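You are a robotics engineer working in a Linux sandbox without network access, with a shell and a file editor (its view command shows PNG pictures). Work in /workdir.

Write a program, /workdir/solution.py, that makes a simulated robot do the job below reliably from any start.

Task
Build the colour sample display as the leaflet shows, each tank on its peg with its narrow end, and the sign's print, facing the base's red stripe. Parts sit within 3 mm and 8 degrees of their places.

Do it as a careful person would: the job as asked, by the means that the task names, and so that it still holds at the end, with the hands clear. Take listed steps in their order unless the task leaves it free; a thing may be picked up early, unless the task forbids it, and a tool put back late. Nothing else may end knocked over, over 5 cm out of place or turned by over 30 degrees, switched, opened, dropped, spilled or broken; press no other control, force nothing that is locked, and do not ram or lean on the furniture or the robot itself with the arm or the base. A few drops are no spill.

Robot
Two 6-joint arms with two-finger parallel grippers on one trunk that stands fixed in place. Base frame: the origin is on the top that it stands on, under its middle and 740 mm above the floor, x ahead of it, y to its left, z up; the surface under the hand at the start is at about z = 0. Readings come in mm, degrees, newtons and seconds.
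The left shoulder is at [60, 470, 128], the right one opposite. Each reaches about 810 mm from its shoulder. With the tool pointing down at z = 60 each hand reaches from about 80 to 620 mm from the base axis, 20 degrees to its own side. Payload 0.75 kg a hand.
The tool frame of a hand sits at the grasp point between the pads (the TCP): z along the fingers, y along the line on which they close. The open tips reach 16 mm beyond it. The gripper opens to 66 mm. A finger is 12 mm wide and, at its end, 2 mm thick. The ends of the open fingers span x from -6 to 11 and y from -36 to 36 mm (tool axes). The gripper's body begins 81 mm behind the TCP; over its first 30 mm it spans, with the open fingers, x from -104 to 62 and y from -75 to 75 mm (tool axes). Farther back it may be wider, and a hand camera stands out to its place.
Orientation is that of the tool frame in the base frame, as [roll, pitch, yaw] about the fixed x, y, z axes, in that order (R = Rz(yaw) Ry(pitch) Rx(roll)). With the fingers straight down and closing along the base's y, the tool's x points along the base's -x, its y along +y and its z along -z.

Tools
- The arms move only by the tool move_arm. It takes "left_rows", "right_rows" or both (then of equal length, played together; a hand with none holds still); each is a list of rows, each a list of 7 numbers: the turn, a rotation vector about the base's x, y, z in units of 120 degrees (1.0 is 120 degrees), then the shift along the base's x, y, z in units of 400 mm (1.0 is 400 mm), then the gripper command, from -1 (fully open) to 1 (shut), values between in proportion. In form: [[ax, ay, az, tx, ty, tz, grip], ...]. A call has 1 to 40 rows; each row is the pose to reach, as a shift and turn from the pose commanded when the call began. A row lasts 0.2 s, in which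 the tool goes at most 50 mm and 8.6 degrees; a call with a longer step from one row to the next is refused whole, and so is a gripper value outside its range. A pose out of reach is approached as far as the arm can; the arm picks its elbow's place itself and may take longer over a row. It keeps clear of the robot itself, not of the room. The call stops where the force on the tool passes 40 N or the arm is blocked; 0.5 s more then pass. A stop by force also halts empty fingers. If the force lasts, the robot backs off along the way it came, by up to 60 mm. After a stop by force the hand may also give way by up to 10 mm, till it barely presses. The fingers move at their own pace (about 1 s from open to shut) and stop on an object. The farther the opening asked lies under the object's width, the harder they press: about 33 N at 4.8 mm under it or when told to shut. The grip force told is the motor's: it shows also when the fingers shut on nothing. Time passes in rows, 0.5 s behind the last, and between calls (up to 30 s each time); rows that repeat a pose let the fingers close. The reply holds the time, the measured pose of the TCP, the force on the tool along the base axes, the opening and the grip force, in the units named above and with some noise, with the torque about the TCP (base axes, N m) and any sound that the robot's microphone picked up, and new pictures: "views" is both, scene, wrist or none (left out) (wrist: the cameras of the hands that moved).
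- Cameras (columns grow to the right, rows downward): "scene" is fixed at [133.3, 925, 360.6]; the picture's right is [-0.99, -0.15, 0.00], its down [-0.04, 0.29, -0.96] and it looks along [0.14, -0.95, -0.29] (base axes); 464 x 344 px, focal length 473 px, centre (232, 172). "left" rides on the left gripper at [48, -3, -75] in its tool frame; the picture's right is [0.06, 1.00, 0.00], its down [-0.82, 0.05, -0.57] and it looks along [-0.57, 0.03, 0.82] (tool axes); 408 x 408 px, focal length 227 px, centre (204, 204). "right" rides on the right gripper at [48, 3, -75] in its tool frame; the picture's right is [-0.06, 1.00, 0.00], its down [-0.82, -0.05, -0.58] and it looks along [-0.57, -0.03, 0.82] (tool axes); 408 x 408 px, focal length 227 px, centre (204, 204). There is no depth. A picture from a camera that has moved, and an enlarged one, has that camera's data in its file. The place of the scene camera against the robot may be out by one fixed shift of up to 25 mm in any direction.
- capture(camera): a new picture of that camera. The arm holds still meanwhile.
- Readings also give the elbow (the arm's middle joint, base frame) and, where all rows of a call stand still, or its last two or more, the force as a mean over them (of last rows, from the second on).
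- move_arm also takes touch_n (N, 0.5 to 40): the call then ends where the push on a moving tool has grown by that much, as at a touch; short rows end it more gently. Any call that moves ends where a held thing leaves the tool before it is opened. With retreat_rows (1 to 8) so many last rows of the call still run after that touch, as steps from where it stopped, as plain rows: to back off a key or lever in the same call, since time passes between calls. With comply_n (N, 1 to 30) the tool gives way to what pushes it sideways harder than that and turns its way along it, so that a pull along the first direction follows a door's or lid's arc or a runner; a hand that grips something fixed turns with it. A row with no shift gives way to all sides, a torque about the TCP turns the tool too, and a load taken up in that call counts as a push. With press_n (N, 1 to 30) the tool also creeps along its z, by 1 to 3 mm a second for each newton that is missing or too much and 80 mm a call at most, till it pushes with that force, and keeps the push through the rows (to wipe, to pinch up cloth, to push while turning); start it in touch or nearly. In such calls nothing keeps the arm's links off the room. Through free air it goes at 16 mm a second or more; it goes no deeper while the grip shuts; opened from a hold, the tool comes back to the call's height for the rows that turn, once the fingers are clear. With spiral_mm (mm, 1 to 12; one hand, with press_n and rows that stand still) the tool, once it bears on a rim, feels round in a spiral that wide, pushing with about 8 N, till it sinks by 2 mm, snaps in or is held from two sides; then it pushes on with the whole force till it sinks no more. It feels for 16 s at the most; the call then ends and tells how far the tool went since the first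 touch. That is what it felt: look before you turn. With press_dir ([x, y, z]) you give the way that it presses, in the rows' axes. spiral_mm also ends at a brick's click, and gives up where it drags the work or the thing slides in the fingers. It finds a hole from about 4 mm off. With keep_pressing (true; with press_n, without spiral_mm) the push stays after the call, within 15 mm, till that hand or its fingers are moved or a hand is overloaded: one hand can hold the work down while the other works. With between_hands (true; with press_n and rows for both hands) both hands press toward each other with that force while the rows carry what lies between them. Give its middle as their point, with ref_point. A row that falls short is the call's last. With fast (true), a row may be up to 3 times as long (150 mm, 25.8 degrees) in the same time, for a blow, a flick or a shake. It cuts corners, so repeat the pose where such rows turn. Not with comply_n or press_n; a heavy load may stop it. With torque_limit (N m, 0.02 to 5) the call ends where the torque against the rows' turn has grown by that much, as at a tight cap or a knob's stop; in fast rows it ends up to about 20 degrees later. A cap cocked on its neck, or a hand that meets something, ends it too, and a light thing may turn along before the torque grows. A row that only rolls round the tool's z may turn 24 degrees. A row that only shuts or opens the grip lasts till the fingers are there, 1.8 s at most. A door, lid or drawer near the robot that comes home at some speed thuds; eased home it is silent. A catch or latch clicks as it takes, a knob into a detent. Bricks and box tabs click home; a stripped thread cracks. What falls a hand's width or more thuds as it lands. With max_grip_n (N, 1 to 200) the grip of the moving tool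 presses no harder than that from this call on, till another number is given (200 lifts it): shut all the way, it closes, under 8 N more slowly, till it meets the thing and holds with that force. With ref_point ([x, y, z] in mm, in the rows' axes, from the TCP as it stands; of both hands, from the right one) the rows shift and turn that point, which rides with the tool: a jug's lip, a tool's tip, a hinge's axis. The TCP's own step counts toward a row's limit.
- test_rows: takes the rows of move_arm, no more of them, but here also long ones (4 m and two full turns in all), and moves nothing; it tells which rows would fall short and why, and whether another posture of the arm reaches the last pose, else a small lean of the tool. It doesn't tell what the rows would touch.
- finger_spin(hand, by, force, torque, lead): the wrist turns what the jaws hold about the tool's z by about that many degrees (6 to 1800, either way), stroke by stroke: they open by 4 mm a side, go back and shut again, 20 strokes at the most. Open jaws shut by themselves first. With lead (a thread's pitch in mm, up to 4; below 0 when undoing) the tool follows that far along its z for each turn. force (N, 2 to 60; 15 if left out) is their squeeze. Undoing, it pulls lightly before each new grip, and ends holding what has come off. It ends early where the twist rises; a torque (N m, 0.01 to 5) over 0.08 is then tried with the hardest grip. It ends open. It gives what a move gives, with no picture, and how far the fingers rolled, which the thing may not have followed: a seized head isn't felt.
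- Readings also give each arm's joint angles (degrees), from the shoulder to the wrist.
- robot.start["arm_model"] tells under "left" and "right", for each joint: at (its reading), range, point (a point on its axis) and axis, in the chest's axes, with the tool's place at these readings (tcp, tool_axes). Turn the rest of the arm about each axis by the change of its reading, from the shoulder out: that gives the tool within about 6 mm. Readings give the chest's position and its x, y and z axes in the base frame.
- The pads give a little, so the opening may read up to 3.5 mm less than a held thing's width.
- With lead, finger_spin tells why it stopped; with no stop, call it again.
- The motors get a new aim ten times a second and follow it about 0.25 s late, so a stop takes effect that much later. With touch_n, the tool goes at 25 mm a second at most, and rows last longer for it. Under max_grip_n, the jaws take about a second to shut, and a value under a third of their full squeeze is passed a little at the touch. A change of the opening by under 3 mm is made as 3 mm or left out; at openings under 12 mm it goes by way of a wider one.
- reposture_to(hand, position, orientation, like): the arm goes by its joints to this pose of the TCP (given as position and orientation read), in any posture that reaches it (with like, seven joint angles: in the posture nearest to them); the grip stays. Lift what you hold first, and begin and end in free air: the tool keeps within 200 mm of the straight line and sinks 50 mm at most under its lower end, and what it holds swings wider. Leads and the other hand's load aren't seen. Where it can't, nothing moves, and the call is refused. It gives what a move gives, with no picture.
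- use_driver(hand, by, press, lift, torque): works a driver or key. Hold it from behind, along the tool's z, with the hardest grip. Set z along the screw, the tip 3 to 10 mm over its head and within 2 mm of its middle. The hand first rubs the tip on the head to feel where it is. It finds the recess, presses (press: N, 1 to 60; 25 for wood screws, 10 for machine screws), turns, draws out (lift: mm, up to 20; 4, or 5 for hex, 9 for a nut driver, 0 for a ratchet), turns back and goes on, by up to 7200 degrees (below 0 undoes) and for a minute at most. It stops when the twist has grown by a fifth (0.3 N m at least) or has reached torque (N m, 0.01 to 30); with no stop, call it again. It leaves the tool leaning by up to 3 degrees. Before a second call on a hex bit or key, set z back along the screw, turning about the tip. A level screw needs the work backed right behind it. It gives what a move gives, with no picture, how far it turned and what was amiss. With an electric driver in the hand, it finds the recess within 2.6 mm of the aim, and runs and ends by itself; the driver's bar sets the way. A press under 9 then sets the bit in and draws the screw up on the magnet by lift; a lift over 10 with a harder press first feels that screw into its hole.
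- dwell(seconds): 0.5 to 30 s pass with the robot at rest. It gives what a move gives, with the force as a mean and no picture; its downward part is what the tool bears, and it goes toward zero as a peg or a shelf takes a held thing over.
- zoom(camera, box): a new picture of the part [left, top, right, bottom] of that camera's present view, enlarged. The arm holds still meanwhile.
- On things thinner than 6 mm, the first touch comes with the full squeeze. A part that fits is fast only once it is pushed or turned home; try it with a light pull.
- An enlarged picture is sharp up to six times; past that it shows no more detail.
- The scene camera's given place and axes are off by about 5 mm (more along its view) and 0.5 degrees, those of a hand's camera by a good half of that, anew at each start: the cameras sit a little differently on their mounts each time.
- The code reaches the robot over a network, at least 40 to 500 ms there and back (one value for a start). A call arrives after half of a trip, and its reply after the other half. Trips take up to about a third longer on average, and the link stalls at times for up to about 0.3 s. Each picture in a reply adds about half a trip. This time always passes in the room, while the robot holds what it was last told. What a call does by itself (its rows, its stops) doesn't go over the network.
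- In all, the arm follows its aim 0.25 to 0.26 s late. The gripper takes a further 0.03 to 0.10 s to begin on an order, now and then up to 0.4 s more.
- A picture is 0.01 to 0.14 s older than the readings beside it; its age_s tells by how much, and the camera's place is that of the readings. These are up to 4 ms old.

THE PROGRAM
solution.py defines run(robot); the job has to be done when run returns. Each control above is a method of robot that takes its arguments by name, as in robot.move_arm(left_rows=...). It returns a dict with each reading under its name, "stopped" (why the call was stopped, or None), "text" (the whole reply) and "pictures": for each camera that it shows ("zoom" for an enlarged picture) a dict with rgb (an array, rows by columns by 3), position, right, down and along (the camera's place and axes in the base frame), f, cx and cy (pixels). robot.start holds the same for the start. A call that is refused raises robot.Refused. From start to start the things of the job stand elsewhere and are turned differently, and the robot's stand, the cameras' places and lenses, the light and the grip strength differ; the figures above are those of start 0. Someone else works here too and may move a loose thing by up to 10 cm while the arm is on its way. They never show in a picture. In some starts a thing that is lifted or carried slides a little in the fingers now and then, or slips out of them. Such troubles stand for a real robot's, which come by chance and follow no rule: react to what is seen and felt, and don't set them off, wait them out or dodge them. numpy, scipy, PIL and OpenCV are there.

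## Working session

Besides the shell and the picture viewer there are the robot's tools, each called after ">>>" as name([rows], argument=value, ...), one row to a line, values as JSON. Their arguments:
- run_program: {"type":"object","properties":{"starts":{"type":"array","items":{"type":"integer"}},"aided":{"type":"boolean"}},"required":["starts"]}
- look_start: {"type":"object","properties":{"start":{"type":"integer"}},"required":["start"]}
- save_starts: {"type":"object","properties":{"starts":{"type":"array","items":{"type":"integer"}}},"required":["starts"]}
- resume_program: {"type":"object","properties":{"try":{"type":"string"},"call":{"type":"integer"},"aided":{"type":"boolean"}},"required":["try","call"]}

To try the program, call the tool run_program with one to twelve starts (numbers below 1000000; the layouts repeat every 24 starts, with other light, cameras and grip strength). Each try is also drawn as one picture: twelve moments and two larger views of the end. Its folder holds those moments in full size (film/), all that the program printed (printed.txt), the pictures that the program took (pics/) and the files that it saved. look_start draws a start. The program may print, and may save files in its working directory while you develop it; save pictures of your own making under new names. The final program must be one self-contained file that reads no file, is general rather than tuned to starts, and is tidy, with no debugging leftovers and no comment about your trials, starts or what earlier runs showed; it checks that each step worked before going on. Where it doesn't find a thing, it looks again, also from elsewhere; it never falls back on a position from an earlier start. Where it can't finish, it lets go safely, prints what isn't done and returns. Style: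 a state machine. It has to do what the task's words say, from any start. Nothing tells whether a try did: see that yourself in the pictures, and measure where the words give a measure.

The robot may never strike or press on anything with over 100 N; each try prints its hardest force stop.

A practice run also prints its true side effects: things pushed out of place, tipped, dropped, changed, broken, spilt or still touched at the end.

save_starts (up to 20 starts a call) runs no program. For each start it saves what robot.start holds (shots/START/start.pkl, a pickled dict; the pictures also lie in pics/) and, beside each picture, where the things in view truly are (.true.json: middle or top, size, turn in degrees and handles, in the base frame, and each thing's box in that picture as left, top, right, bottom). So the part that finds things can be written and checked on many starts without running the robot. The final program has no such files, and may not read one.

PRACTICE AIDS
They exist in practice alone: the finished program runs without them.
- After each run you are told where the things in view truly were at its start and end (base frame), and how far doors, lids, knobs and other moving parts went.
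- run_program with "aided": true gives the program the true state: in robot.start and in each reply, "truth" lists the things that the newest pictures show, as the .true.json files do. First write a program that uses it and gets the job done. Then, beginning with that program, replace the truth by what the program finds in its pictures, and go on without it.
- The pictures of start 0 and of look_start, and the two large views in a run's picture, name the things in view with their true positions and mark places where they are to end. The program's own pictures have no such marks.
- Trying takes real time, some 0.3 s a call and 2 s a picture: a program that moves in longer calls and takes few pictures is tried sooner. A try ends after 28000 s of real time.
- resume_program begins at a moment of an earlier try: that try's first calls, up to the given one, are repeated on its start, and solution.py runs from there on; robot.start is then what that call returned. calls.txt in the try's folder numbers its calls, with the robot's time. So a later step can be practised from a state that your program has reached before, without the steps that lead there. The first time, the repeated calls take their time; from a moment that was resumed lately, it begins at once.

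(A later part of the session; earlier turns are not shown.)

```bash
cd /workdir && cat src/e_find.py src/f_cell.py src/g_calibrate.py
```

```text
# ----------------------------------------------------------------------------------------------
# Finding things by their colour. Hues are log(red/green) and log(blue/green), relative to the table's wood.
# ----------------------------------------------------------------------------------------------
HUES = {'wood': (0.02, -0.03), 'grey': (-0.15, 0.27), 'blue': (-0.40, 0.80), 'purple': (0.25, 0.85),
        'red': (0.85, 0.33), 'orange': (0.52, -0.38), 'yellow': (0.05, -0.85), 'green': (-0.78, -0.17),
        'teal': (-0.90, 0.32)}
SHADES = {'black': (-9, -0.35), 'white': (-0.3, 9), 'pale': (-0.6, 9)}


def tones(rgb):
    logs = np.log(cv2.GaussianBlur(rgb.astype(np.float32), (0, 0), 1) + 8)
    return np.dstack([logs[..., 0] - logs[..., 1], logs[..., 2] - logs[..., 1], logs.mean(2)])


def wood_tone(views):
    """How the table looks to the camera that took these views."""
    pixels = np.vstack([tones(view.rgb)[::3, ::3][view.blind[::3, ::3] == 0] for view in views])
    wood = np.median(pixels[abs(pixels[:, 0] - pixels[:, 1] - 0.55) < 0.33], axis=0)
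    for _ in range(3):
        wood = np.median(pixels[np.linalg.norm(pixels[:, :2] - wood[:2], axis=1) < 0.12], axis=0)
    return wood


def coloured(view, colour):
    """The view's pixels of that colour."""
    if view.hues is None:
        tone = tones(view.rgb) - view.arm.wood
        hues = np.array(list(HUES.values()), np.float32)
        view.hues = (np.clip(tone[..., :2], (-0.9, -0.75), 0.9) @ hues.T - (hues ** 2).sum(1) / 2).argmax(2).astype(np.uint8)
        view.shade = tone[..., 2]
    if colour == 'printed':
        return ~coloured(view, 'wood')
    if colour in SHADES:
        return coloured(view, 'grey') & (view.shade > SHADES[colour][0]) & (view.shade < SHADES[colour][1])
    return view.hues == list(HUES).index(colour)


def lying(shape, *turns):
    """The poses in which the shape, so turned, rests on the table with its middle over the origin."""
    return [pose(-R @ shape.middle * (1, 1, 0) - (shape.corners @ R[2]).min() * Z, R) for R in turns]


def probes(shape, section, step):
    """Points on the shape and just round it, in the plane of its broadest section."""
    steps = np.arange(-70, 71) * step
    points = apply(section, grid(steps, steps, [0]))
    solid = (shape.distances(points) < 0).reshape(len(steps), -1).astype(np.uint8)
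    order = np.random.default_rng(0).permutation(len(points))
    inward, outward = (cv2.distanceTransform(mask, cv2.DIST_L2, 3).ravel()[order] for mask in (solid, 1 - solid))
    points = points[order]
    return (np.vstack([points[inward > 3.5][:15], points[(inward > 1.5) & (inward < 3.5)][:25]]),
            points[(outward > 2) & (outward < 4.5)][:40])


class Kind:
    """How a shape is found: its probes, the poses in which it may rest, and how far off a find may be."""

    def __init__(self, shape, inside_and_around, rests, turn, shift, two_ways=False, area=TABLE):
        self.shape, (self.inside, self.around), self.rests = shape, inside_and_around, np.array(rests)
        self.turn, self.shift, self.two_ways, self.area = turn, shift, two_ways, area

    def spread(self, T):
        level = pose(apply(T, self.shape.middle), rz(yaw_of(T)) if tilt_of(T) < 45 else np.eye(3))
        return play(T, self.turn, self.shift, level)

    def ways_round(self, T):
        """T, and T turned round if the colour's patch doesn't tell the two apart."""
        middle = pose(apply(T, self.inside.mean(0)))
        return [T, middle @ pose(R=rz(180)) @ inv(middle) @ T][:1 + self.two_ways]


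def hunt(views, kind, colour, things, rng):
    """Poses at which the kind covers pixels of the colour and no more, as (contrast, pose)."""
    rests, area, maps = kind.rests, kind.area, []
    for view in views:
        mine = coloured(view, colour)
        hidden = view.mask([solid for thing in things for solid in thing.solids()])
        alike = view.mask([solid for thing in things for solid in thing.solids(colour)])
        unknown = (view.blind | cv2.dilate(alike, np.ones((5, 5), np.uint8)) | hidden & ~mine) > 0
        mine = cv2.morphologyEx((mine & ~unknown).astype(np.uint8), cv2.MORPH_OPEN, np.ones((2, 2), np.uint8))
        pixels = np.argwhere(mine)[:, ::-1]
        spots, rays = view.on_plane(pixels, 20), unit(view.rays(pixels))
        rays = rays[((spots[:, :2] > area[0]) & (spots[:, :2] < area[1])).all(1) & (rays[:, 2] < -0.5)]
        if len(rays) > 12:
            layers = cv2.GaussianBlur(np.dstack([mine, ~unknown]).astype(np.float32), (0, 0), 1.2)
            layers[[0, -1]] = layers[:, [0, -1]] = 0
            maps.append((view, layers, np.c_[np.broadcast_to(view.eye, rays.shape), rays]))
    if not maps:
        return []
    seeds = np.vstack([seeds for _, _, seeds in maps])

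    def poses(guesses):
        return pose(guesses[:, :3] * (1, 1, 0), rz(guesses[:, 2])) @ rests[guesses[:, 3].astype(int)]

    def contrast(guesses):
        points = apply(poses(guesses), np.vstack([kind.inside, kind.around])).astype(np.float32)
        sums = 0
        for view, layers, _ in maps:
            local = (points - view.eye.astype(np.float32)) @ view.T[:3, :3].astype(np.float32)
            scale = np.float32(view.f) / np.maximum(local[..., 2], 1)
            u, v = (local[..., k] * scale + np.float32(view.centre[k]) for k in range(2))
            sums = sums + cv2.remap(layers, u, v, cv2.INTER_LINEAR)
        inside, around = (part.mean(1) for part in np.split(sums, [len(kind.inside)], 1))
        return inside[:, 0] / (inside[:, 1] + 0.25) - around[:, 0] / (around[:, 1] + 0.05)

    def leaders(guesses, count, apart):
        guesses = guesses[((guesses[:, :2] > area[0]) & (guesses[:, :2] < area[1])).all(1)]
        if not len(guesses):
            return guesses
        guesses, chosen = guesses[np.argsort(-contrast(guesses))], []
        while len(guesses) and len(chosen) < count:
            chosen.append(guesses[0])
            gap = guesses - guesses[0]
            turn = abs((gap[:, 2] + 180) % 360 - 180)
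            guesses = guesses[(np.hypot(gap[:, 0], gap[:, 1]) > apart) | (turn > 40) | (gap[:, 3] != 0)]
        return np.array(chosen)

    count, size = 4000, norm(kind.shape.box[0] - kind.shape.middle)
    guesses = np.c_[np.zeros((count, 2)), rng.uniform(-180, 180, count), rng.integers(len(rests), size=count)]
    points = np.einsum('nij,nj->ni', poses(guesses)[:, :3], np.c_[rng.choice(kind.inside, count), np.ones(count)])
    eyes, rays = np.split(rng.choice(seeds, count), 2, 1)
    guesses[:, :2] = (eyes + rays * (points - eyes)[:, 2:] / rays[:, 2:] - points)[:, :2]
    for step in np.geomspace(0.3, 0.02, 7):
        guesses = leaders(guesses, 12, 0.4 * size)
        jitter = rng.standard_normal((len(guesses), 50, 4)) * [step * size, step * size, step * 60, 0]
        guesses = np.vstack([guesses, (guesses[:, None] + jitter * rng.random((50, 1))).reshape(-1, 4)])
    guesses = leaders(guesses, 6, 0.4 * size)
    return list(zip(contrast(guesses), poses(guesses))) if len(guesses) else []


def on_leaflet(xs, ups):
    return apply(pose((0, 1, 2), rx(55)), grid(xs, ups, [0]))


def stock_kind(shape):
    """The parts in the rack are found together, by the sign's colour."""
    return Kind(shape, [apply(IN_RACK[2], points) for points in probes(SIGN, pose(R=rx(90)), 2.5)],
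                [pose(RACK_TOP * Z)], (0.5, 0.5, 2), (6, 6, 1), True)


STRIPE = rectangle(0, -78.6, 0.5, 129, 6)
KINDS = {kind.shape: kind for kind in (
    Kind(BASE, probes(BASE, pose(-5 * Z), 3), [pose(BASE_TOP * Z)], (0.2, 0.2, 3), (6, 6, 0.7), True),
    Kind(LEAFLET, (on_leaflet((-198, -180, -90, 0, 90, 180, 198), (12, 35, 80, 150)), np.vstack([
        on_leaflet((-226, 226), (0, 15, 30, 50, 75)), grid(range(-200, 201, 40), [-13], [0])])),
        [pose((0, -95, 0))], (0.5, 0.2, 4), (12, 9, 1.5), area=np.array([(400, -300), (800, 300)])),
    Kind(SHELF, probes(SHELF, pose(-3 * Z), 2.5),
         [pose(6 * Z), pose(22 * Z), pose(15 * Z, ry(5)), pose(20 * Z, rx(17))], (7, 3, 2), (5, 4, 4)),
    Kind(PANEL, probes(PANEL, pose(R=ry(90)), 2), lying(PANEL, ry(90), ry(-90)), 3, 4),
    Kind(SIGN, probes(SIGN, pose(R=rx(90)), 2), lying(SIGN, rx(90), rx(-90)), 3, 4),
    Kind(TANK, probes(TANK, pose(11 * Z), 1.6), [np.eye(4)], (0.3, 0.3, 10), (4, 4, 0.25), True))}


# ----------------------------------------------------------------------------------------------
# The work cell: what stands where, getting about in it, and looking at it
# ----------------------------------------------------------------------------------------------
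MARGIN, FLOOR_MARGIN = 16.0, 45.0
UNSEEN_TABLE = solid_shape(grid((-60, 800), (-700, 900), (0, 110)), grid((580, 900), (260, 900), (0, 320)))
UNSEEN_LEAFLET = solid_shape(np.vstack([grid((460, 800), (-270, 320), [0]), grid((645, 800), (-270, 320), [270])]))
POSTER_ROLLS = grid((-165, 0), (930, 1500), (0, 320))
WALLS = solid_shape(grid((0, 200), (-200, 2000), (0, 900)), grid((-2000, 200), (-200, 0), (0, 900)), POSTER_ROLLS)
CLUTTER = solid_shape(grid((150, 900), (0, 600), (0, 80)))
NEAREST_CORNER = np.array([735.0, -580, 0])


class Thing:
    """Something on the table. T is None while its pose is unknown; it was picked from source, and last known near."""

    def __init__(self, name, shape, colour, T=None):
        self.name, self.shape, self.colour, self.T = name, shape, colour, T
        self.kind, self.holder, self.place, self.seated = KINDS.get(shape), None, None, False
        self.source = self.near = None

    @property
    def body(self):
        return self.shape, self.T if self.holder is None else self.holder.tool @ inv(self.holder.grasp)

    def solids(self, colour=None):
        """Its solids; given a colour, only those that may show it."""
        shape, T = self.body
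        if colour in (None, 'printed', *SHADES) and shape is not RACK or self.colour in ('printed', colour):
            return [apply(T, solid) for solid in shape.solids]
        return [apply(T, STRIPE)] * (shape is BASE and colour == 'red')


class Cell:
    """Both arms and what is known of the things."""

    def __init__(self, robot):
        self.robot = robot
        self.arms = self.left, self.right = Arm(robot, 'left'), Arm(robot, 'right')
        self.left.other, self.right.other = self.right, self.left
        self.base, self.rack = Thing('base', BASE, 'black'), Thing('rack', RACK, 'wood')
        self.leaflet, self.sign = Thing('leaflet', LEAFLET, 'printed'), Thing('sign', SIGN, 'teal')
        self.panels = [Thing('side panel', PANEL, 'pale') for _ in range(2)]
        self.shelves = [Thing('shelf', SHELF, 'white') for _ in range(2)]
        self.tanks = [Thing(colour + ' tank', TANK, colour) for colour in UPPER_ROW + LOWER_ROW]
        self.parts = self.panels + self.shelves + self.tanks + [self.sign]
        places = ([(x, 9, 0) for x in SLOTS] + [(0, -36, 36), (0, 28, 74)]
                  + [(x, y, z) for y, z in ((28, 74), (-36, 36)) for x in PEGS] + [(0, 70, 76)])
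        for part, place in zip(self.parts, places):
            part.place = pose(place)
        self.things = [self.base, self.rack, self.leaflet] + self.parts
        self.walls = Thing('walls', WALLS, 'printed', pose(NEAREST_CORNER))
        self.room = [Thing('fixtures', FIXTURES, 'printed', np.eye(4)), self.walls]
        self.rng = np.random.default_rng(0)

    def free_arms(self, point):
        """The arms that hold nothing, the nearest to the point first."""
        return sorted((arm for arm in self.arms if arm.part is None), key=lambda arm: norm(arm.shoulder - point))

    def move_display(self, T):
        self.base.T = T
        for part in self.parts:
            if part.seated:
                part.T = T @ part.place

    def bodies(self, *skip):
        return [thing.body for thing in self.things if thing.T is not None and thing not in skip]

    def known(self, *skip):
        """The room and the things that have been located."""
        things = self.room + [thing for thing in self.things if thing.T is not None and thing not in skip]
        if self.rack.T is not None:
            things.append(Thing('clutter', CLUTTER, 'printed', pose((self.rack.T[1, 3] + 92) * Y)))
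        return things

    def obstacles(self, *skip):
        """All that is known, and whatever may be where nothing has been located yet."""
        unseen = [UNSEEN_TABLE] * (self.rack.T is None) + [UNSEEN_LEAFLET] * (self.leaflet.T is None)
        return [thing.body for thing in self.known(*skip)] + [(shape, np.eye(4)) for shape in unseen]

    def clearance(self, arm, qs, alone=False):
        """For each joint vector, the room round the arm and its load. MARGIN is enough to travel."""
        load = None if arm.part is None else apply(inv(arm.grasp), arm.part.shape.skin)
        spheres = arm.spheres(qs, arm.opening, load)
        room = np.minimum(gaps(spheres, self.obstacles(arm.part)), heights(spheres) * MARGIN / FLOOR_MARGIN)
        room = np.minimum(room, arm.own_gaps(qs, arm.opening, load))
        return room if alone else np.minimum(room, gaps(spheres, arm.other.bodies(), 60.0) / 2)

    # Getting about
    def passable(self, arm, a, b, ends):
        """Whether the straight way between two joint vectors is clear. Next to the route's ends, less room will do."""
        qs = np.linspace(a, b, int((abs(b - a) * LEVERS).sum() / 18) + 2)
        corners = apply(arm.forward(qs), HAND_REACH)
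        need = MARGIN
        for q, room in ends:
            away = np.linalg.norm(corners - apply(arm.forward(q), HAND_REACH), axis=2).max(1)
            need = np.minimum(need, room - 1.5 + 0.15 * np.maximum(away - 30, 0))
        return all((self.clearance(arm, qs[k::4]) >= need[k::4]).all() for k in (2, 0, 1, 3) if k < len(qs))

    def vias(self, arm, start, goal):
        """Joint vectors worth passing through: first those that lead up and away from the ends, then any."""
        def hoisted(q, angle):
            return q + angle * np.array([0, -1, 0, 0, 1, 0])

        yield goal
        for step in (1, 2, 3.5, 6):
            for q in (start, goal):
                tool = arm.tool_at(q)
                yield hoisted(q, 5 * step)
                yield from (arm.joints_for(T) for T in (shifted(tool, 35 * step * Z), tool @ pose(-35 * step * Z)))
                around = arm.joints_for(shifted(tool, 25 * step * unit(self.rng.standard_normal((24, 3)))))
                yield around[self.clearance(arm, around).argmax()]
            yield hoisted((start + goal) / 2, 7 * step)
        for _ in range(150):
            shares = np.clip(self.rng.normal(self.rng.random(), 0.4, 6), 0, 1)
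            yield hoisted(start + (goal - start) * shares + self.rng.normal(0, 12, 6), self.rng.uniform(0, 35))

    def route(self, arm, goal):
        """Joint vectors that lead to the goal through free air, or None. Ways are grown from both ends."""
        def extended(ways, q):
            nearest = sorted(ways, key=lambda way: effort(way[-1] - q))[:2]
            return next((way + [q] for way in nearest if self.passable(arm, way[-1], q, ends)), None)

        ends = list(zip((arm.q, goal), self.clearance(arm, np.array([arm.q, goal]))))
        trees = [[arm.q]], [[goal]]
        for q in self.vias(arm, arm.q, goal):
            out, back = (extended(ways, q if q is goal else np.clip(q, LOW + 2, HIGH - 2)) for ways in trees)
            if out and back:
                way, route = out + back[-2::-1], []
                while len(way) > 1:
                    k = next(k for k in range(len(way) - 1, 0, -1) if k == 1 or self.passable(arm, way[0], way[k], ends))
                    way = way[k:]
                    route.append(way[0])
                return route
            for ways, way in zip(trees, (out, back)):
                if way and q is not goal:
                    ways.append(way)
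        return None

    def travel(self, arm, goal):
        """Takes the arm to a joint vector, after parking the other arm if that is in the way. False if it can't."""
        if abs(goal - arm.q).max() < 1:
            return True
        crowded = gaps(arm.spheres(goal[None], MAX_OPENING), arm.other.bodies(), 60.0)[0] < 2 * MARGIN
        way = None if crowded and arm.other.part is None else self.route(arm, goal)
        if way is None and arm.other.part is None and abs(arm.other.q - PARKED).max() > 5:
            for q in self.route(arm.other, PARKED) or []:
                arm.other.follow(q[None])
            way = self.route(arm, goal)
        for q in way or []:
            arm.follow(q[None])
        return way is not None

    # Looking
    def look(self, arm, points=None):
        """A view from the arm's camera, enlarged round the points if any are given."""
        box = None if points is None else arm.box_round(points)
        if box is None:
            picture = self.robot.capture(camera=arm.name)['pictures'][arm.name]
        else:
            picture = self.robot.zoom(camera=arm.name, box=box)['pictures']['zoom']
        return View(arm, picture)

    def viewpoints(self, arm, targets, distances, count):
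        """Free joint vectors from which the camera has one of the target points before it, at such a distance."""
        size = 3000
        yaw, lean, roll = (self.rng.uniform(*limits, size) for limits in ((-180, 180), (-40, 65), (-35, 35)))
        R = upright(yaw, lean, roll)
        sight = R @ unit(np.array([-0.15, 0, 1]))
        eyes = self.rng.choice(targets, size) - sight * self.rng.uniform(*distances, (size, 1))
        tools = pose(eyes - R @ arm.mount[:3, 3], R)
        tools = tools[arm.room(tools) > 7][:3 * count]
        if not len(tools):
            return []
        qs = arm.joints_for(tools)
        qs = qs[np.argsort(effort(qs - arm.q) * self.rng.random(len(qs)))][:2 * count]
        return qs[self.clearance(arm, qs, alone=arm.other.part is None) >= MARGIN][:count]

    def go_to_best(self, arm, qs, worth):
        """Goes to the viewpoint whose camera is worth most, given the way there. False if none can be reached."""
        values = np.array([worth(Camera(arm, q)) / (1 + effort(q - arm.q) / 25) for q in qs])
        return any(values[k] > 0 and self.travel(arm, qs[k]) for k in np.argsort(-values)[:4])

    def look_from_best(self, arm, qs, worth, points=None):
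        return self.look(arm, points) if self.go_to_best(arm, qs, worth) else None


def effort(turns):
    """Roughly the seconds that such turns of the joints take."""
    return np.linalg.norm(turns * [1.2, 1.3, 1.1, 1, 1, 1], axis=-1) / 40


LEVERS = np.array([9.0, 10, 7, 4, 4, 2.5])
HAND_REACH = np.array([(-120, 0, 60), (120, 0, 60), (0, 78, -90), (0, -78, -90)])


# ----------------------------------------------------------------------------------------------
# Calibration: the base, seen from many postures, shows how the cameras and joints differ from their readings
# ----------------------------------------------------------------------------------------------
BASE_SPREAD = np.array([0.1, 0.1, 30, 100, 100, 0.5])
SIGHTING_NOISE = np.diag([0.07] * 3 + [0.35] * 3) ** 2


class Calibration:
    """Estimates the errors of both arms and the base's pose; z holds them in units of their spreads."""

    def __init__(self, arms, base):
        self.arms, self.first_guess = arms, base
        self.z = np.zeros(2 * len(ERROR_SPREAD) + 6)
        self.covariance = np.eye(len(self.z))
        self.sightings = {arm: [] for arm in arms}

    def base(self, z=None):
        return nudge(self.first_guess, (self.z if z is None else z)[-6:] * BASE_SPREAD)

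    def errors(self, arm, z):
        return z[:-6].reshape(2, -1)[self.arms.index(arm)] * ERROR_SPREAD

    def misses(self, z, arm, qs, seen):
        return difference(arm.camera_at(qs, self.errors(arm, z)) @ seen, self.base(z))

    def doubt(self, arm, qs):
        """For each joint vector, the covariance of where the base will appear."""
        seen = inv(arm.camera_at(qs)) @ self.base()
        J = np.stack([100 * self.misses(self.z + 0.01 * e, arm, qs, seen) for e in np.eye(len(self.z))], -1)
        return J @ self.covariance @ np.swapaxes(J, 1, 2) + SIGHTING_NOISE

    def add(self, view, fit):
        """Takes in one sighting of the base. A sighting that the others contradict is thrown out."""
        weight = np.linalg.cholesky(np.linalg.inv(fit.covariance + SIGHTING_NOISE)).T
        mine = self.sightings[view.arm]
        mine.append((view.q, inv(view.T) @ fit.T, weight))
        self.solve()
        faults = np.linalg.norm(self.faults(self.z, view.arm), axis=1)
        if faults.max() > 12:
            del mine[faults.argmax()]
            self.solve()

    def faults(self, z, arm):
        qs, seen, weights = map(np.array, zip(*self.sightings[arm]))
        return np.einsum('nij,nj->ni', weights, self.misses(z, arm, qs, seen))

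    def solve(self):
        def residuals(z):
            return np.concatenate([self.faults(z, arm).ravel() for arm in self.arms if self.sightings[arm]] + [z])

        solution = least_squares(residuals, self.z, loss='soft_l1', f_scale=2.5, ftol=1e-4, max_nfev=20)
        self.z, self.covariance = solution.x, np.linalg.inv(solution.jac.T @ solution.jac)
        for arm in self.arms:
            arm.errors = self.errors(arm, self.z)
            arm.slop = UNCALIBRATED_SLOP * max(1 - len(self.sightings[arm]) / 4, 0)
```

```bash
cd /workdir && cat src/h_scout.py src/i_plan.py
```

```text
# ----------------------------------------------------------------------------------------------
# Scouting: surveying the table, and finding and measuring the things on it
# ----------------------------------------------------------------------------------------------
SPOTS = grid(np.arange(0, 800, 30), np.arange(-690, 470, 30), [15])
HALF_TURN = pose(R=rz(180))
PRINTED_BAND = grid(range(-90, 91, 3), [0], range(38, 62, 3))


class Scout:
    """Takes the pictures of the table. views holds those of the survey."""

    def __init__(self, cell):
        self.cell = cell
        self.views, self.plain, self.looked_last = [], None, None

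    def explore(self, arm, worth):
        """Looks over the spots that are worth most, and marks down those that were seen."""
        def seen(camera):
            ways = SPOTS - camera.eye
            ranges = np.linalg.norm(ways, axis=1)
            return camera.sees(SPOTS, 10) * np.clip(2.4 * -ways[:, 2] / ranges - 1.1, 0, 1) * (ranges < 650)

        cell = self.cell
        arm.set_opening(MAX_OPENING)
        worth *= cell.walls.shape.distances(apply(inv(cell.walls.T), SPOTS)) > -110 * (cell.rack.T is None)
        near = worth * (np.linalg.norm(SPOTS - arm.shoulder, axis=1) < 720) + 1e-9
        qs = cell.viewpoints(arm, cell.rng.choice(SPOTS, 200, p=near / near.sum()), (330, 520), 70)
        view = cell.look_from_best(arm, qs, lambda camera: seen(camera) @ worth)
        if view is not None:
            worth *= 1 - 0.8 * seen(view) * unhidden(SPOTS + 15 * Z, view.eye, cell.bodies())
        return view

    def survey(self, arm, count):
        """Looks over the arm's own side of the table, and learns how its camera sees the wood."""
        worth = np.clip(1 - arm.side * SPOTS[:, 1] / 120, 0, 1)
        self.views += [view for view in (self.explore(arm, worth) for _ in range(count)) if view is not None]
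        arm.wood = wood_tone([view for view in self.views if view.arm is arm] or [self.cell.look(arm)])

    # Calibrating
    def sight_base(self, view):
        """The base's fit in this one view, without any knowledge of its place; None if it doesn't show."""
        fits = []
        for contrast, T in hunt([view], KINDS[BASE], 'black', [], self.cell.rng)[:2]:
            for guess in (T, T @ HALF_TURN):
                stripe = apply(guess, grid(range(-110, 111, 20), range(-95, -60, 4), [0]))
                if contrast > 0.3 and share_of(view, 'red', stripe) > 0.12:
                    fits.append(locate([view], BASE, guess, play(guess, (2.5, 2.5, 4), 9)))
        best = max(fits, key=lambda fit: fit.score, default=None)
        return best if best is not None and best.quality > 0.65 and best.found > 80 else None

    def first_sighting(self):
        """A calibration begun from the survey's best sight of the base; None if there is none."""
        sightings = [(view, self.sight_base(view)) for view in self.views]
        sightings = [(view, fit) for view, fit in sightings if fit is not None]
        if not sightings:
            return None
        view, fit = max(sightings, key=lambda sighting: sighting[1].score)
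        calibration = Calibration(self.cell.arms, pose(fit.T[:3, 3] * (1, 1, 0) + BASE_TOP * Z, rz(yaw_of(fit.T))))
        for view, fit in sightings:
            calibration.add(view, fit)
        return calibration

    def calibrate(self, arm, calibration, count):
        """Adds so many sightings from the postures that tell most. False if the base won't show as expected."""
        def worth(camera):
            covariance = expected_covariance(camera, BASE, base, []) + SIGHTING_NOISE
            whole = camera.sees(apply(base, KINDS[BASE].inside)).mean()
            return whole * np.linalg.slogdet(np.eye(6) + np.linalg.solve(covariance, doubts[bytes(camera.q)]))[1]

        wanted = len(calibration.sightings[arm]) + count
        for _ in range(2 * count):
            base = calibration.base()
            qs = self.cell.viewpoints(arm, base[None, :3, 3], (235, 380), 60)
            doubts = dict(zip(map(bytes, qs), calibration.doubt(arm, qs)))
            view = self.cell.look_from_best(arm, qs, worth)
            if view is not None:
                fit = locate([view], BASE, base, 1.3 * np.linalg.cholesky(calibration.doubt(arm, view.q[None])[0]).T)
                fit = fit if fit.quality > 0.65 else self.sight_base(view)
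                if fit is not None:
                    calibration.add(view, fit)
            if len(calibration.sightings[arm]) >= wanted:
                return True
        return False

    # What the survey shows
    def measure_walls(self):
        """Puts the walls where the table's wood ends."""
        def end(ends, lines):
            for reach, points in zip(ends, lines):
                wood = np.concatenate([colour_at(view, 'wood', points) for view in self.views])
                if wood.sum() < 0.5 * len(wood) + 2:
                    break
            return reach

        xs, ys = np.arange(740, 801, 10), np.arange(-585, -700, -10)
        self.cell.walls.T = pose((end(xs, [grid([x], range(-560, -380, 15), [0]) for x in xs]) - 5,
                                  end(ys, [grid(range(200, 700, 30), [y], [0]) for y in ys]) + 5, 0))

    def bare(self, points):
        """Which of these points are over plain wood."""
        size = np.ptp(TABLE, axis=0) // 5
        if self.plain is None:
            squares = grid(*(np.arange(low, high, 5) + 2.5 for low, high in TABLE.T), [0])
            votes = np.zeros(len(squares))
            for view in self.views:
                seen = np.flatnonzero(view.sees(squares) & (unit(view.eye - squares)[:, 2] > 0.65))
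                seen = seen[unhidden(squares[seen] + Z, view.eye, self.cell.bodies())]
                u, v = view.project(squares[seen]).round().astype(int).T
                smooth = view.edge_distances()[1][:, v, u].min(0) > 8
                votes[seen] += np.where(coloured(view, 'wood')[v, u] & smooth, 1, -2)
            self.plain = cv2.erode((votes > 0).reshape(size).astype(np.uint8), np.ones((3, 3), np.uint8))
        i, j = np.moveaxis(np.clip((points[..., :2] - TABLE[0]) // 5, 0, size - 1).astype(int), -1, 0)
        return self.plain[i, j] > 0

    # Finding things
    def identify(self, thing, views, decoys=()):
        """The likeliest pose at which the views show the thing's colour in its shape, or None."""
        cell, kind, fits = self.cell, thing.kind, []
        bodies = cell.bodies(thing)
        finds = hunt(views, kind, thing.colour, cell.known(thing) + list(decoys), cell.rng)
        for contrast, T in finds[:4]:
            if contrast > max(0.15, 0.6 * finds[0][0]) and not any(fit.quality > 0.68 for _, fit in fits):
                clearest = sorted(views, key=lambda view: -clarity(view, kind, T, bodies))[:3]
                fits += [(contrast, locate(clearest, kind.shape, guess, kind.spread(guess), bodies, 0.68))
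                         for guess in kind.ways_round(T)]
        fits = [(contrast + fit.quality, fit.T) for contrast, fit in fits if fit.quality > 0.45]
        return max(fits, key=lambda fit: fit[0], default=(0, None))[1]

    def recognise(self, thing, view, guesses, spread):
        """Whether the view shows the thing at about one of the guesses. If so, its pose is brought up to date."""
        kind, bodies = thing.kind, self.cell.bodies(thing)
        best = max((locate([view], kind.shape, T, spread(T), bodies, 0.75) for T in guesses), key=lambda fit: fit.quality)
        if best.quality < 0.55 or best.found < 20 or not shows_colour(view, thing, best.T, bodies):
            return False
        thing.T = best.T
        return True

    def inspect(self, thing):
        """A close look at where the thing should be. Returns whether it is there, and the arm that looked."""
        def worth(camera):
            share = (camera.sees(inside) & unhidden(inside, camera.eye, bodies)).mean()
            return share ** 2 / (0.7 + pose_error(camera, thing.shape, T, bodies, apply(T, thing.shape.box)))

        cell, T = self.cell, thing.T
        middle, size = apply(T, thing.shape.middle), norm(thing.shape.box[0] - thing.shape.middle)
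        inside, bodies = apply(T, thing.kind.inside), cell.bodies(thing)
        for arm in cell.free_arms(middle):
            arm.set_opening(MAX_OPENING)
            qs = cell.viewpoints(arm, middle[None], (150 + 0.5 * size, 350 + 0.5 * size), 40)
            view = cell.look_from_best(arm, qs, worth, round_about(thing, 25))
            if view is not None:
                there, self.looked_last = self.recognise(thing, view, thing.kind.ways_round(T), thing.kind.spread), arm
                if there and thing.shape is SIGN:
                    thing.T = print_side_right(view, thing.T)
                return there, arm
        return False, None

    def find(self, thing):
        """Makes sure where the thing is: looks where it was, else round there, else all over the table."""
        cell, decoys = self.cell, []
        worth = np.ones(len(SPOTS))
        for T in (thing.T, thing.near):
            if T is not None:
                worth += 10 * np.exp(-(np.linalg.norm((SPOTS - T[:3, 3])[:, :2], axis=1) / 170) ** 2)
        for turn in range(20):
            view = None
            if thing.T is not None:
                there, arm = self.inspect(thing)
                if there:
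                    return True
                decoys = decoys[-2:] + [Thing('decoy', thing.shape, 'printed', thing.T)] * (turn > 0)
                thing.T, view = None, arm and cell.look(arm)
            if view is None:
                spot = cell.rng.choice(SPOTS, p=worth ** 2 / (worth ** 2).sum())
                view = self.explore(cell.free_arms(spot)[0], worth)
            if view is not None:
                thing.T = self.identify(thing, [view], decoys)
        thing.T = None
        return False

    def find_rack(self, racked):
        """Finds the rack by the parts that stand in it, given as (part, its pose in the rack)."""
        cell = self.cell
        stock = Thing('stock', Group([(part.shape, P) for part, P in racked]), 'teal', cell.rack.T)
        stock.kind = stock_kind(stock.shape)
        for thing in [cell.rack] + [part for part, _ in racked]:
            thing.T = None
        if stock.T is None:
            stock.T = self.identify(stock, self.views)
        cell.rack.T = stock.T
        if self.find(stock):
            for part, P in racked:
                part.T = stock.T @ P
        cell.rack.T = stock.T
        return stock.T is not None


def round_about(thing, margin):
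    shape, T = thing.body
    return apply(T, shape.box + margin * np.sign(shape.box - shape.middle))


def clarity(camera, kind, T, bodies):
    """How much of the shape the camera has in view, and how near and how squarely."""
    points = apply(T, kind.inside)
    way = camera.eye - points.mean(0)
    share = (camera.sees(points) & unhidden(points, camera.eye, bodies)).mean()
    return share ** 2 * way[2] / norm(way) ** 2


def colour_at(view, colour, points):
    """For those of the points that are in view, whether they have this colour."""
    u, v = view.project(points[view.sees(points)]).round().astype(int).T
    return coloured(view, colour)[v, u]


def share_of(view, colour, points):
    marks = colour_at(view, colour, points)
    return marks.sum() / (len(marks) + 1)


def shows_colour(view, thing, T, bodies):
    """Whether the thing's colour is there. The flat parts are not asked: their shade goes with the angle."""
    points = apply(T, thing.kind.inside)
    return thing.shape is not TANK or share_of(view, thing.colour, points[unhidden(points, view.eye, bodies)]) > 0.35


def print_side_right(view, T):
    """The sign's pose T, turned round if the face in view belies where its print is."""
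    way = unit(view.eye - T[:3, 3]) @ -T[:3, 1]
    band = colour_at(view, 'teal', apply(T, PRINTED_BAND))
    if abs(way) > 0.3 and len(band) > 150 and (band.mean() > 0.97 if way > 0 else band.mean() < 0.8):
        return T @ HALF_TURN
    return T


def expected_covariance(camera, shape, T, others):
    """How well a picture from this camera would give the shape's pose."""
    points, normals = outline(camera, shape, T, others, 6)
    J = np.einsum('ni,nij->nj', normals, camera.jacobian(apply(T, points), T[:3, 3]))
    return np.linalg.inv(J.T @ J + 0.01 * np.eye(6))


def pose_error(camera, shape, T, others, points, axes=np.eye(3)):
    """By about how many mm along the axes a picture from this camera would misplace the points, as parts of the shape."""
    J = np.concatenate([np.cross(points[:, None] - T[:3, 3], axes) * RAD, np.tile(axes, (len(points), 1, 1))], 2)
    return np.sqrt(np.einsum('nij,jk,nik', J, expected_covariance(camera, shape, T, others), J) / len(points))


# ----------------------------------------------------------------------------------------------
# Planning: which hand holds a part how, and whether it has to change hands on the way to its place
# ----------------------------------------------------------------------------------------------
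HOVER = 76.0
HANDOVER_COST, RELAY_COST = 7.0, 9.0
Hold = collections.namedtuple('Hold', 'arm grasp width firm')
Plan = collections.namedtuple('Plan', 'cost hold goal taker relay', defaults=(None, False))
SIGHT_LINE = np.linspace((42, 0, -62, 0), (22, 0, -20, 0), 5)


class Holds:
    """Ways to hold a shape where it has this width: the tool's poses in its frame, the least awkward first.

    Only firm holds will do for seating. The others serve to get the part into a better position.
    """

    def __init__(self, width, firm, poses, costs):
        order = np.argsort(costs)[:np.isfinite(costs).sum()]
        self.width, self.firm, self.poses, self.costs = width, firm, np.array(poses)[order], np.array(costs)[order]

    def rated(self, extra):
        return Holds(self.width, self.firm, self.poses, self.costs + extra)

    def hold(self, arm, k=0):
        return Hold(arm, self.poses[k], self.width, self.firm)


def present_hold(arm):
    return Holds(arm.hold.width, arm.hold.firm, [arm.grasp], [0])


def opening_for(width):
    return min(width + 15, MAX_OPENING)


def off_the_table(tools, width):
    """The tool poses, raised a little where the finger tips would be under the table's top."""
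    tips = apply(tools, np.vstack(fingers_at(opening_for(width), FINGER[:4])))
    return shifted(tools, np.multiply.outer(np.clip(-0.7 - tips[..., 2].min(-1), 0, 3.5), Z))


def clear_of(part, tools, width):
    """At which of the tool poses, given in the part's frame, the open hand is off the part."""
    return gaps(placed(tools, hand_spheres(opening_for(width))), [(part.shape, np.eye(4))]) > 11


def upward(T):
    """The way in which a part at T is lifted."""
    return unit(T[:3, :3] @ np.round(T[2, :3] / abs(T[2, :3]).max() * 0.51))


def pinches(shape, width, axes, points, leans, rolls=(0,), cost=0):
    """Holds at these points from above any of the axes, closing along their y, leaning about it and rolled off it."""
    poses, costs, tips = [], [], np.vstack(fingers_at(opening_for(width), FINGER[:4]))
    for frame, point, yaw, lean, roll in itertools.product(axes, np.array(points, float), (0, 180), leans, rolls):
        R = upright(yaw, lean, roll)
        dip = ((tips - PAD) @ R[2]).min() + TIP - PAD[2]
        poses.append(pose(point - frame @ (R @ PAD + dip * Z), frame @ R))
        costs.append(cost + abs(roll) / 4 + ((lean + 8) / 35) ** 2 + ((point - shape.middle) @ frame[:, 0] / 40) ** 2)
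    free = gaps(placed(np.array(poses), HAND_SPHERES), [(shape, np.eye(4))]) > 5
    return Holds(width, cost == 0, poses, np.where(free, costs, np.inf))


class Fitting:
    """How a shape is put in: its holds (the first for that), how deep it goes, and the points that have to meet."""

    def __init__(self, holds, depth, keys, weights=(1, 1, 0.3), aside=0.0):
        self.holds, self.depth, self.keys = holds, depth, np.array(keys, float)
        self.weights, self.aside = weights, aside

    def approach(self, height):
        """The shift from the place at this height on the way in, in the base's axes."""
        return np.array([0, -self.aside * np.clip((height - self.depth - 4) / 10, 0, 1), height])


FITTINGS = {
    PANEL: Fitting([pinches(PANEL, 6, [rz(90)], [(0, 2, 51), (0, 32, 51), (0, 60, 56), (0, -28, 15), (0, -58, 15)],
                            range(-75, 76, 15)),
                    pinches(PANEL, 30, [ry(s) @ rz(s) for s in (-90, 90)], [(0, -64, 15)], (-20, 0, 20), cost=1)],
                   13, [(0, -41, -13), (0, 39, -13)]),
    SHELF: Fitting([pinches(SHELF, 56, [np.eye(3)], grid(range(-75, 76, 25), [0], [-4.5]), range(-45, 46, 15)),
                    pinches(SHELF, 56, [rx(180)], grid(range(-75, 76, 25), [0], [-1]), range(-45, 46, 15), cost=1)],
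                   8, [(-114, 0, -6), (114, 0, -6)], aside=7),
    SIGN: Fitting([pinches(SIGN, 3, [np.eye(3)], grid((-100, -70, -35, 0, 35, 70, 100), [0], [50]),
                           range(-60, 61, 15))], 28, [(-114, 0, 0), (114, 0, 0)], (0.4, 1, 0.2)),
    TANK: Fitting([pinches(TANK, 29.5, [rz(90)], [(0, 8, 7)], range(-50, 51, 10)),
                   pinches(TANK, 29.5, [rz(90)], [(0, 8, 7)], range(-45, 46, 15), (-22, -12, 12, 22), cost=1),
                   pinches(TANK, 52, [np.eye(3)], [(0, 0, 7)], range(-50, 51, 10), (-12, 0, 12), cost=4)],
                  8.4, [(0, -8, 0), (0, 8, 0)])}


def pairings(part, gives, takes):
    """The cost of each of the first holds against each hold by which the other hand may take the part over."""
    if not len(gives.poses) or not len(takes.poses):
        return np.zeros((0, len(takes.poses)))
    ways = np.concatenate([takes.poses @ pose(-back * Z) for back in (0, HOVER / 2)])
    spheres = placed(ways, hand_spheres(opening_for(takes.width)))
    room = np.array([gaps(spheres, hand_bodies(grasp, opening_for(gives.width))).reshape(2, -1).min(0)
                     for grasp in gives.poses[:40]])
    clear = [clear_of(part, holds.poses @ pose(-HOVER * Z), holds.width) for holds in (gives, takes)]
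    costs = gives.costs[:40, None] + takes.costs + 30 / np.maximum(room, 9) - 1
    return np.where((room > 9) & np.outer(clear[0][:40], clear[1]), costs, np.inf)


class Planner:
    """A plan's goal is where the part goes with its hold: its place, a meeting with the taker, or a relay spot."""

    def __init__(self, cell, scout):
        self.cell, self.scout = cell, scout
        self.failed = []

    def usable(self, arm, part, T, holds, spare=1.0):
        """The holds with which the arm can take or leave the part at T, with the cost of doing so added."""
        if not len(holds.poses):
            return holds
        tools, up = off_the_table(T @ holds.poses, holds.width), upward(T)
        outward = 5 * unit((T[:3, 3] - arm.shoulder) * (1, 1, 0))
        room = np.min([arm.room(shifted(tools, outward + height * up)) for height in (0, HOVER)], 0)
        costs = np.full(len(tools), np.inf)
        clear = clear_of(part, inv(T) @ shifted(tools, HOVER * up), holds.width)
        near = np.flatnonzero((room > 0.8 * spare - 0.5) & (tools[:, 2, 2] < -0.4) & clear)
        if len(near):
            stages = np.concatenate([shifted(tools[near], height * up) for height in (5, 22, 46, HOVER)])
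            qs, opening = arm.joints_for(stages), opening_for(holds.width)
            spheres = arm.spheres(qs, opening)
            gap = np.min([gaps(spheres, self.cell.obstacles(part)), 3 * heights(spheres),
                          arm.own_gaps(qs, opening)], 0).reshape(4, -1).min(0)
            sight = gaps(placed(tools[near], SIGHT_LINE), self.cell.obstacles(part))
            awkward = 12 / np.maximum(room[near], 0.3) + 14 / np.maximum(gap, 0.5) + np.maximum(14 - sight, 0) / 3
            costs[near] = np.where(gap > 2 * spare - 1.5, awkward, np.inf)
        for other, hold in self.failed:
            if other is part and hold.arm is arm:
                costs += 3 * (abs(difference(holds.poses, hold.grasp)).max(1) < 12)
        return holds.rated(costs)

    def can_leave(self, arm, part, T):
        """Whether the arm can leave the part at T as it holds it now."""
        return len(self.usable(arm, part, T, present_hold(arm), 0).poses) > 0

    def plan(self, part):
        """The cheapest plan that gets the part to its place, or None."""
        cell, families = self.cell, FITTINGS[part.shape].holds
        places = [cell.base.T @ part.place @ turn for turn in (np.eye(4), HALF_TURN)[:1 + (part.shape is SHELF)]]
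        if part.holder is None:
            sources = [(arm, self.usable(arm, part, part.T, holds)) for arm in cell.arms for holds in families]
        else:
            sources = [(part.holder, present_hold(part.holder))]
        sources = sorted(((arm, holds) for arm, holds in sources if len(holds.poses)), key=lambda one: one[1].costs[0])
        plans = []
        for (arm, holds), place in itertools.product(sources, places):
            both = self.usable(arm, part, place, holds.rated(0 if holds.firm else np.inf))
            if len(both.poses):
                plans.append(Plan(both.costs[0], both.hold(arm), place))
        ends = [(arm, self.usable(arm, part, place, families[0])) for arm in cell.arms for place in places]
        for ways, extra, fit in ((self.handovers, HANDOVER_COST, part.shape is not TANK),
                                 (self.relays, RELAY_COST, part.shape in (TANK, SHELF)),
                                 (self.detours, 3 * HANDOVER_COST, part.shape is not TANK)):
            for source, end in itertools.product(sources, ends):
                least = source[1].costs[0] + end[1].costs.min(initial=np.inf) + extra
                if fit and least < min((plan.cost for plan in plans), default=np.inf) - 1:
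                    plans += [plan._replace(cost=plan.cost + extra) for plan in ways(part, *source, *end)]
        return min(plans, key=lambda plan: plan.cost, default=None)

    def handovers(self, part, giver, gives, taker, takes):
        if giver is taker:
            return []
        costs = pairings(part, gives, takes)
        for i, j in zip(*np.unravel_index(np.argsort(costs, axis=None)[:12], costs.shape)):
            give, take = gives.hold(giver, i), takes.hold(taker, j)
            meeting = self.meeting(part, give, take) if np.isfinite(costs[i, j]) else None
            if meeting is not None:
                return [Plan(costs[i, j], give, meeting, take)]
        return []

    def detours(self, part, giver, gives, taker, takes):
        """A hand-over to the other arm, from which the giver can take the part back by a better hold."""
        between = FITTINGS[part.shape].holds[0]
        if giver is not taker:
            return []
        onward = pairings(part, takes, between).min(0, initial=np.inf) - between.costs
        return self.handovers(part, giver, gives, giver.other, between.rated(onward))

    def meeting(self, part, give, take):
        """A pose of the part in free air at which both arms have it by their holds, or None."""
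        cell, size = self.cell, 8000
        R = Rotation.from_quat(cell.rng.standard_normal((size, 4))).as_matrix()
        poses = pose(cell.rng.uniform((180, -220, 130), (480, 220, 360), (size, 3)) - R @ part.shape.middle, R)
        stages = ((give, 0), (take, 0), (give, HOVER), (take, HOVER))
        for hold, back in stages:
            poses = poses[hold.arm.room(poses @ hold.grasp @ pose(-back * Z)) > 10]
        poses = poses[np.argsort(sum((poses @ hold.grasp)[:, 2, 2] for hold in (give, take)) + poses[:, 2, 3] / 500)]
        obstacles = cell.obstacles(part)
        for T in poses[:40]:
            qs = [hold.arm.joints_for(T @ hold.grasp @ pose(-back * Z)) for hold, back in stages]
            spheres = [hold.arm.spheres(q[None], opening_for(hold.width), apply(inv(hold.grasp), part.shape.skin))
                       for (hold, _), q in zip(stages, qs)]
            if (all(gaps(some, obstacles)[0] > MARGIN and heights(some)[0] > FLOOR_MARGIN for some in spheres[:2])
                    and all(gaps(hold.arm.spheres(q[None], MAX_OPENING), obstacles)[0] > MARGIN
                            for (hold, _), q in zip(stages[2:], qs[2:]))
                    and all(gaps(spheres[k], stages[1 - k][0].arm.bodies(qs[1 - k])[3:])[0] > MARGIN for k in (0, 1))):
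                return T
        return None

    def spots(self, part, arms):
        """Poses at which the part can lie on the bare table, the handiest for these arms first."""
        cell, size, kind = self.cell, 1500, KINDS[part.shape]
        places = cell.rng.uniform((60, -500, 0), (640, 400, 0), (size, 3)) - part.shape.corners[:, 2].min() * Z
        reach = np.max([np.linalg.norm(places - arm.shoulder, axis=1) for arm in arms], 0)
        poses = pose(places, rz(cell.rng.uniform(-180, 180, size)))
        poses = poses[np.argsort(np.maximum(reach, 520) + cell.rng.uniform(0, 40, size))]
        poses = poses[self.scout.bare(apply(poses, np.vstack([kind.inside, kind.around]))).all(1)][:200]
        return poses[gaps(placed(poses, np.pad(part.shape.skin, ((0, 0), (0, 1)))), cell.obstacles(part)) > 18]

    def relays(self, part, first, puts, second, takes):
        plans = []
        for T in self.spots(part, (first, second))[:50]:
            put = self.usable(first, part, T, puts)
            take = self.usable(second, part, T, takes) if len(put.poses) else put
            if len(take.poses):
                plans.append(Plan(put.costs[0] + take.costs[0] - 4, put.hold(first), T, None, True))
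                if len(plans) == 12:
                    break
        return plans
```

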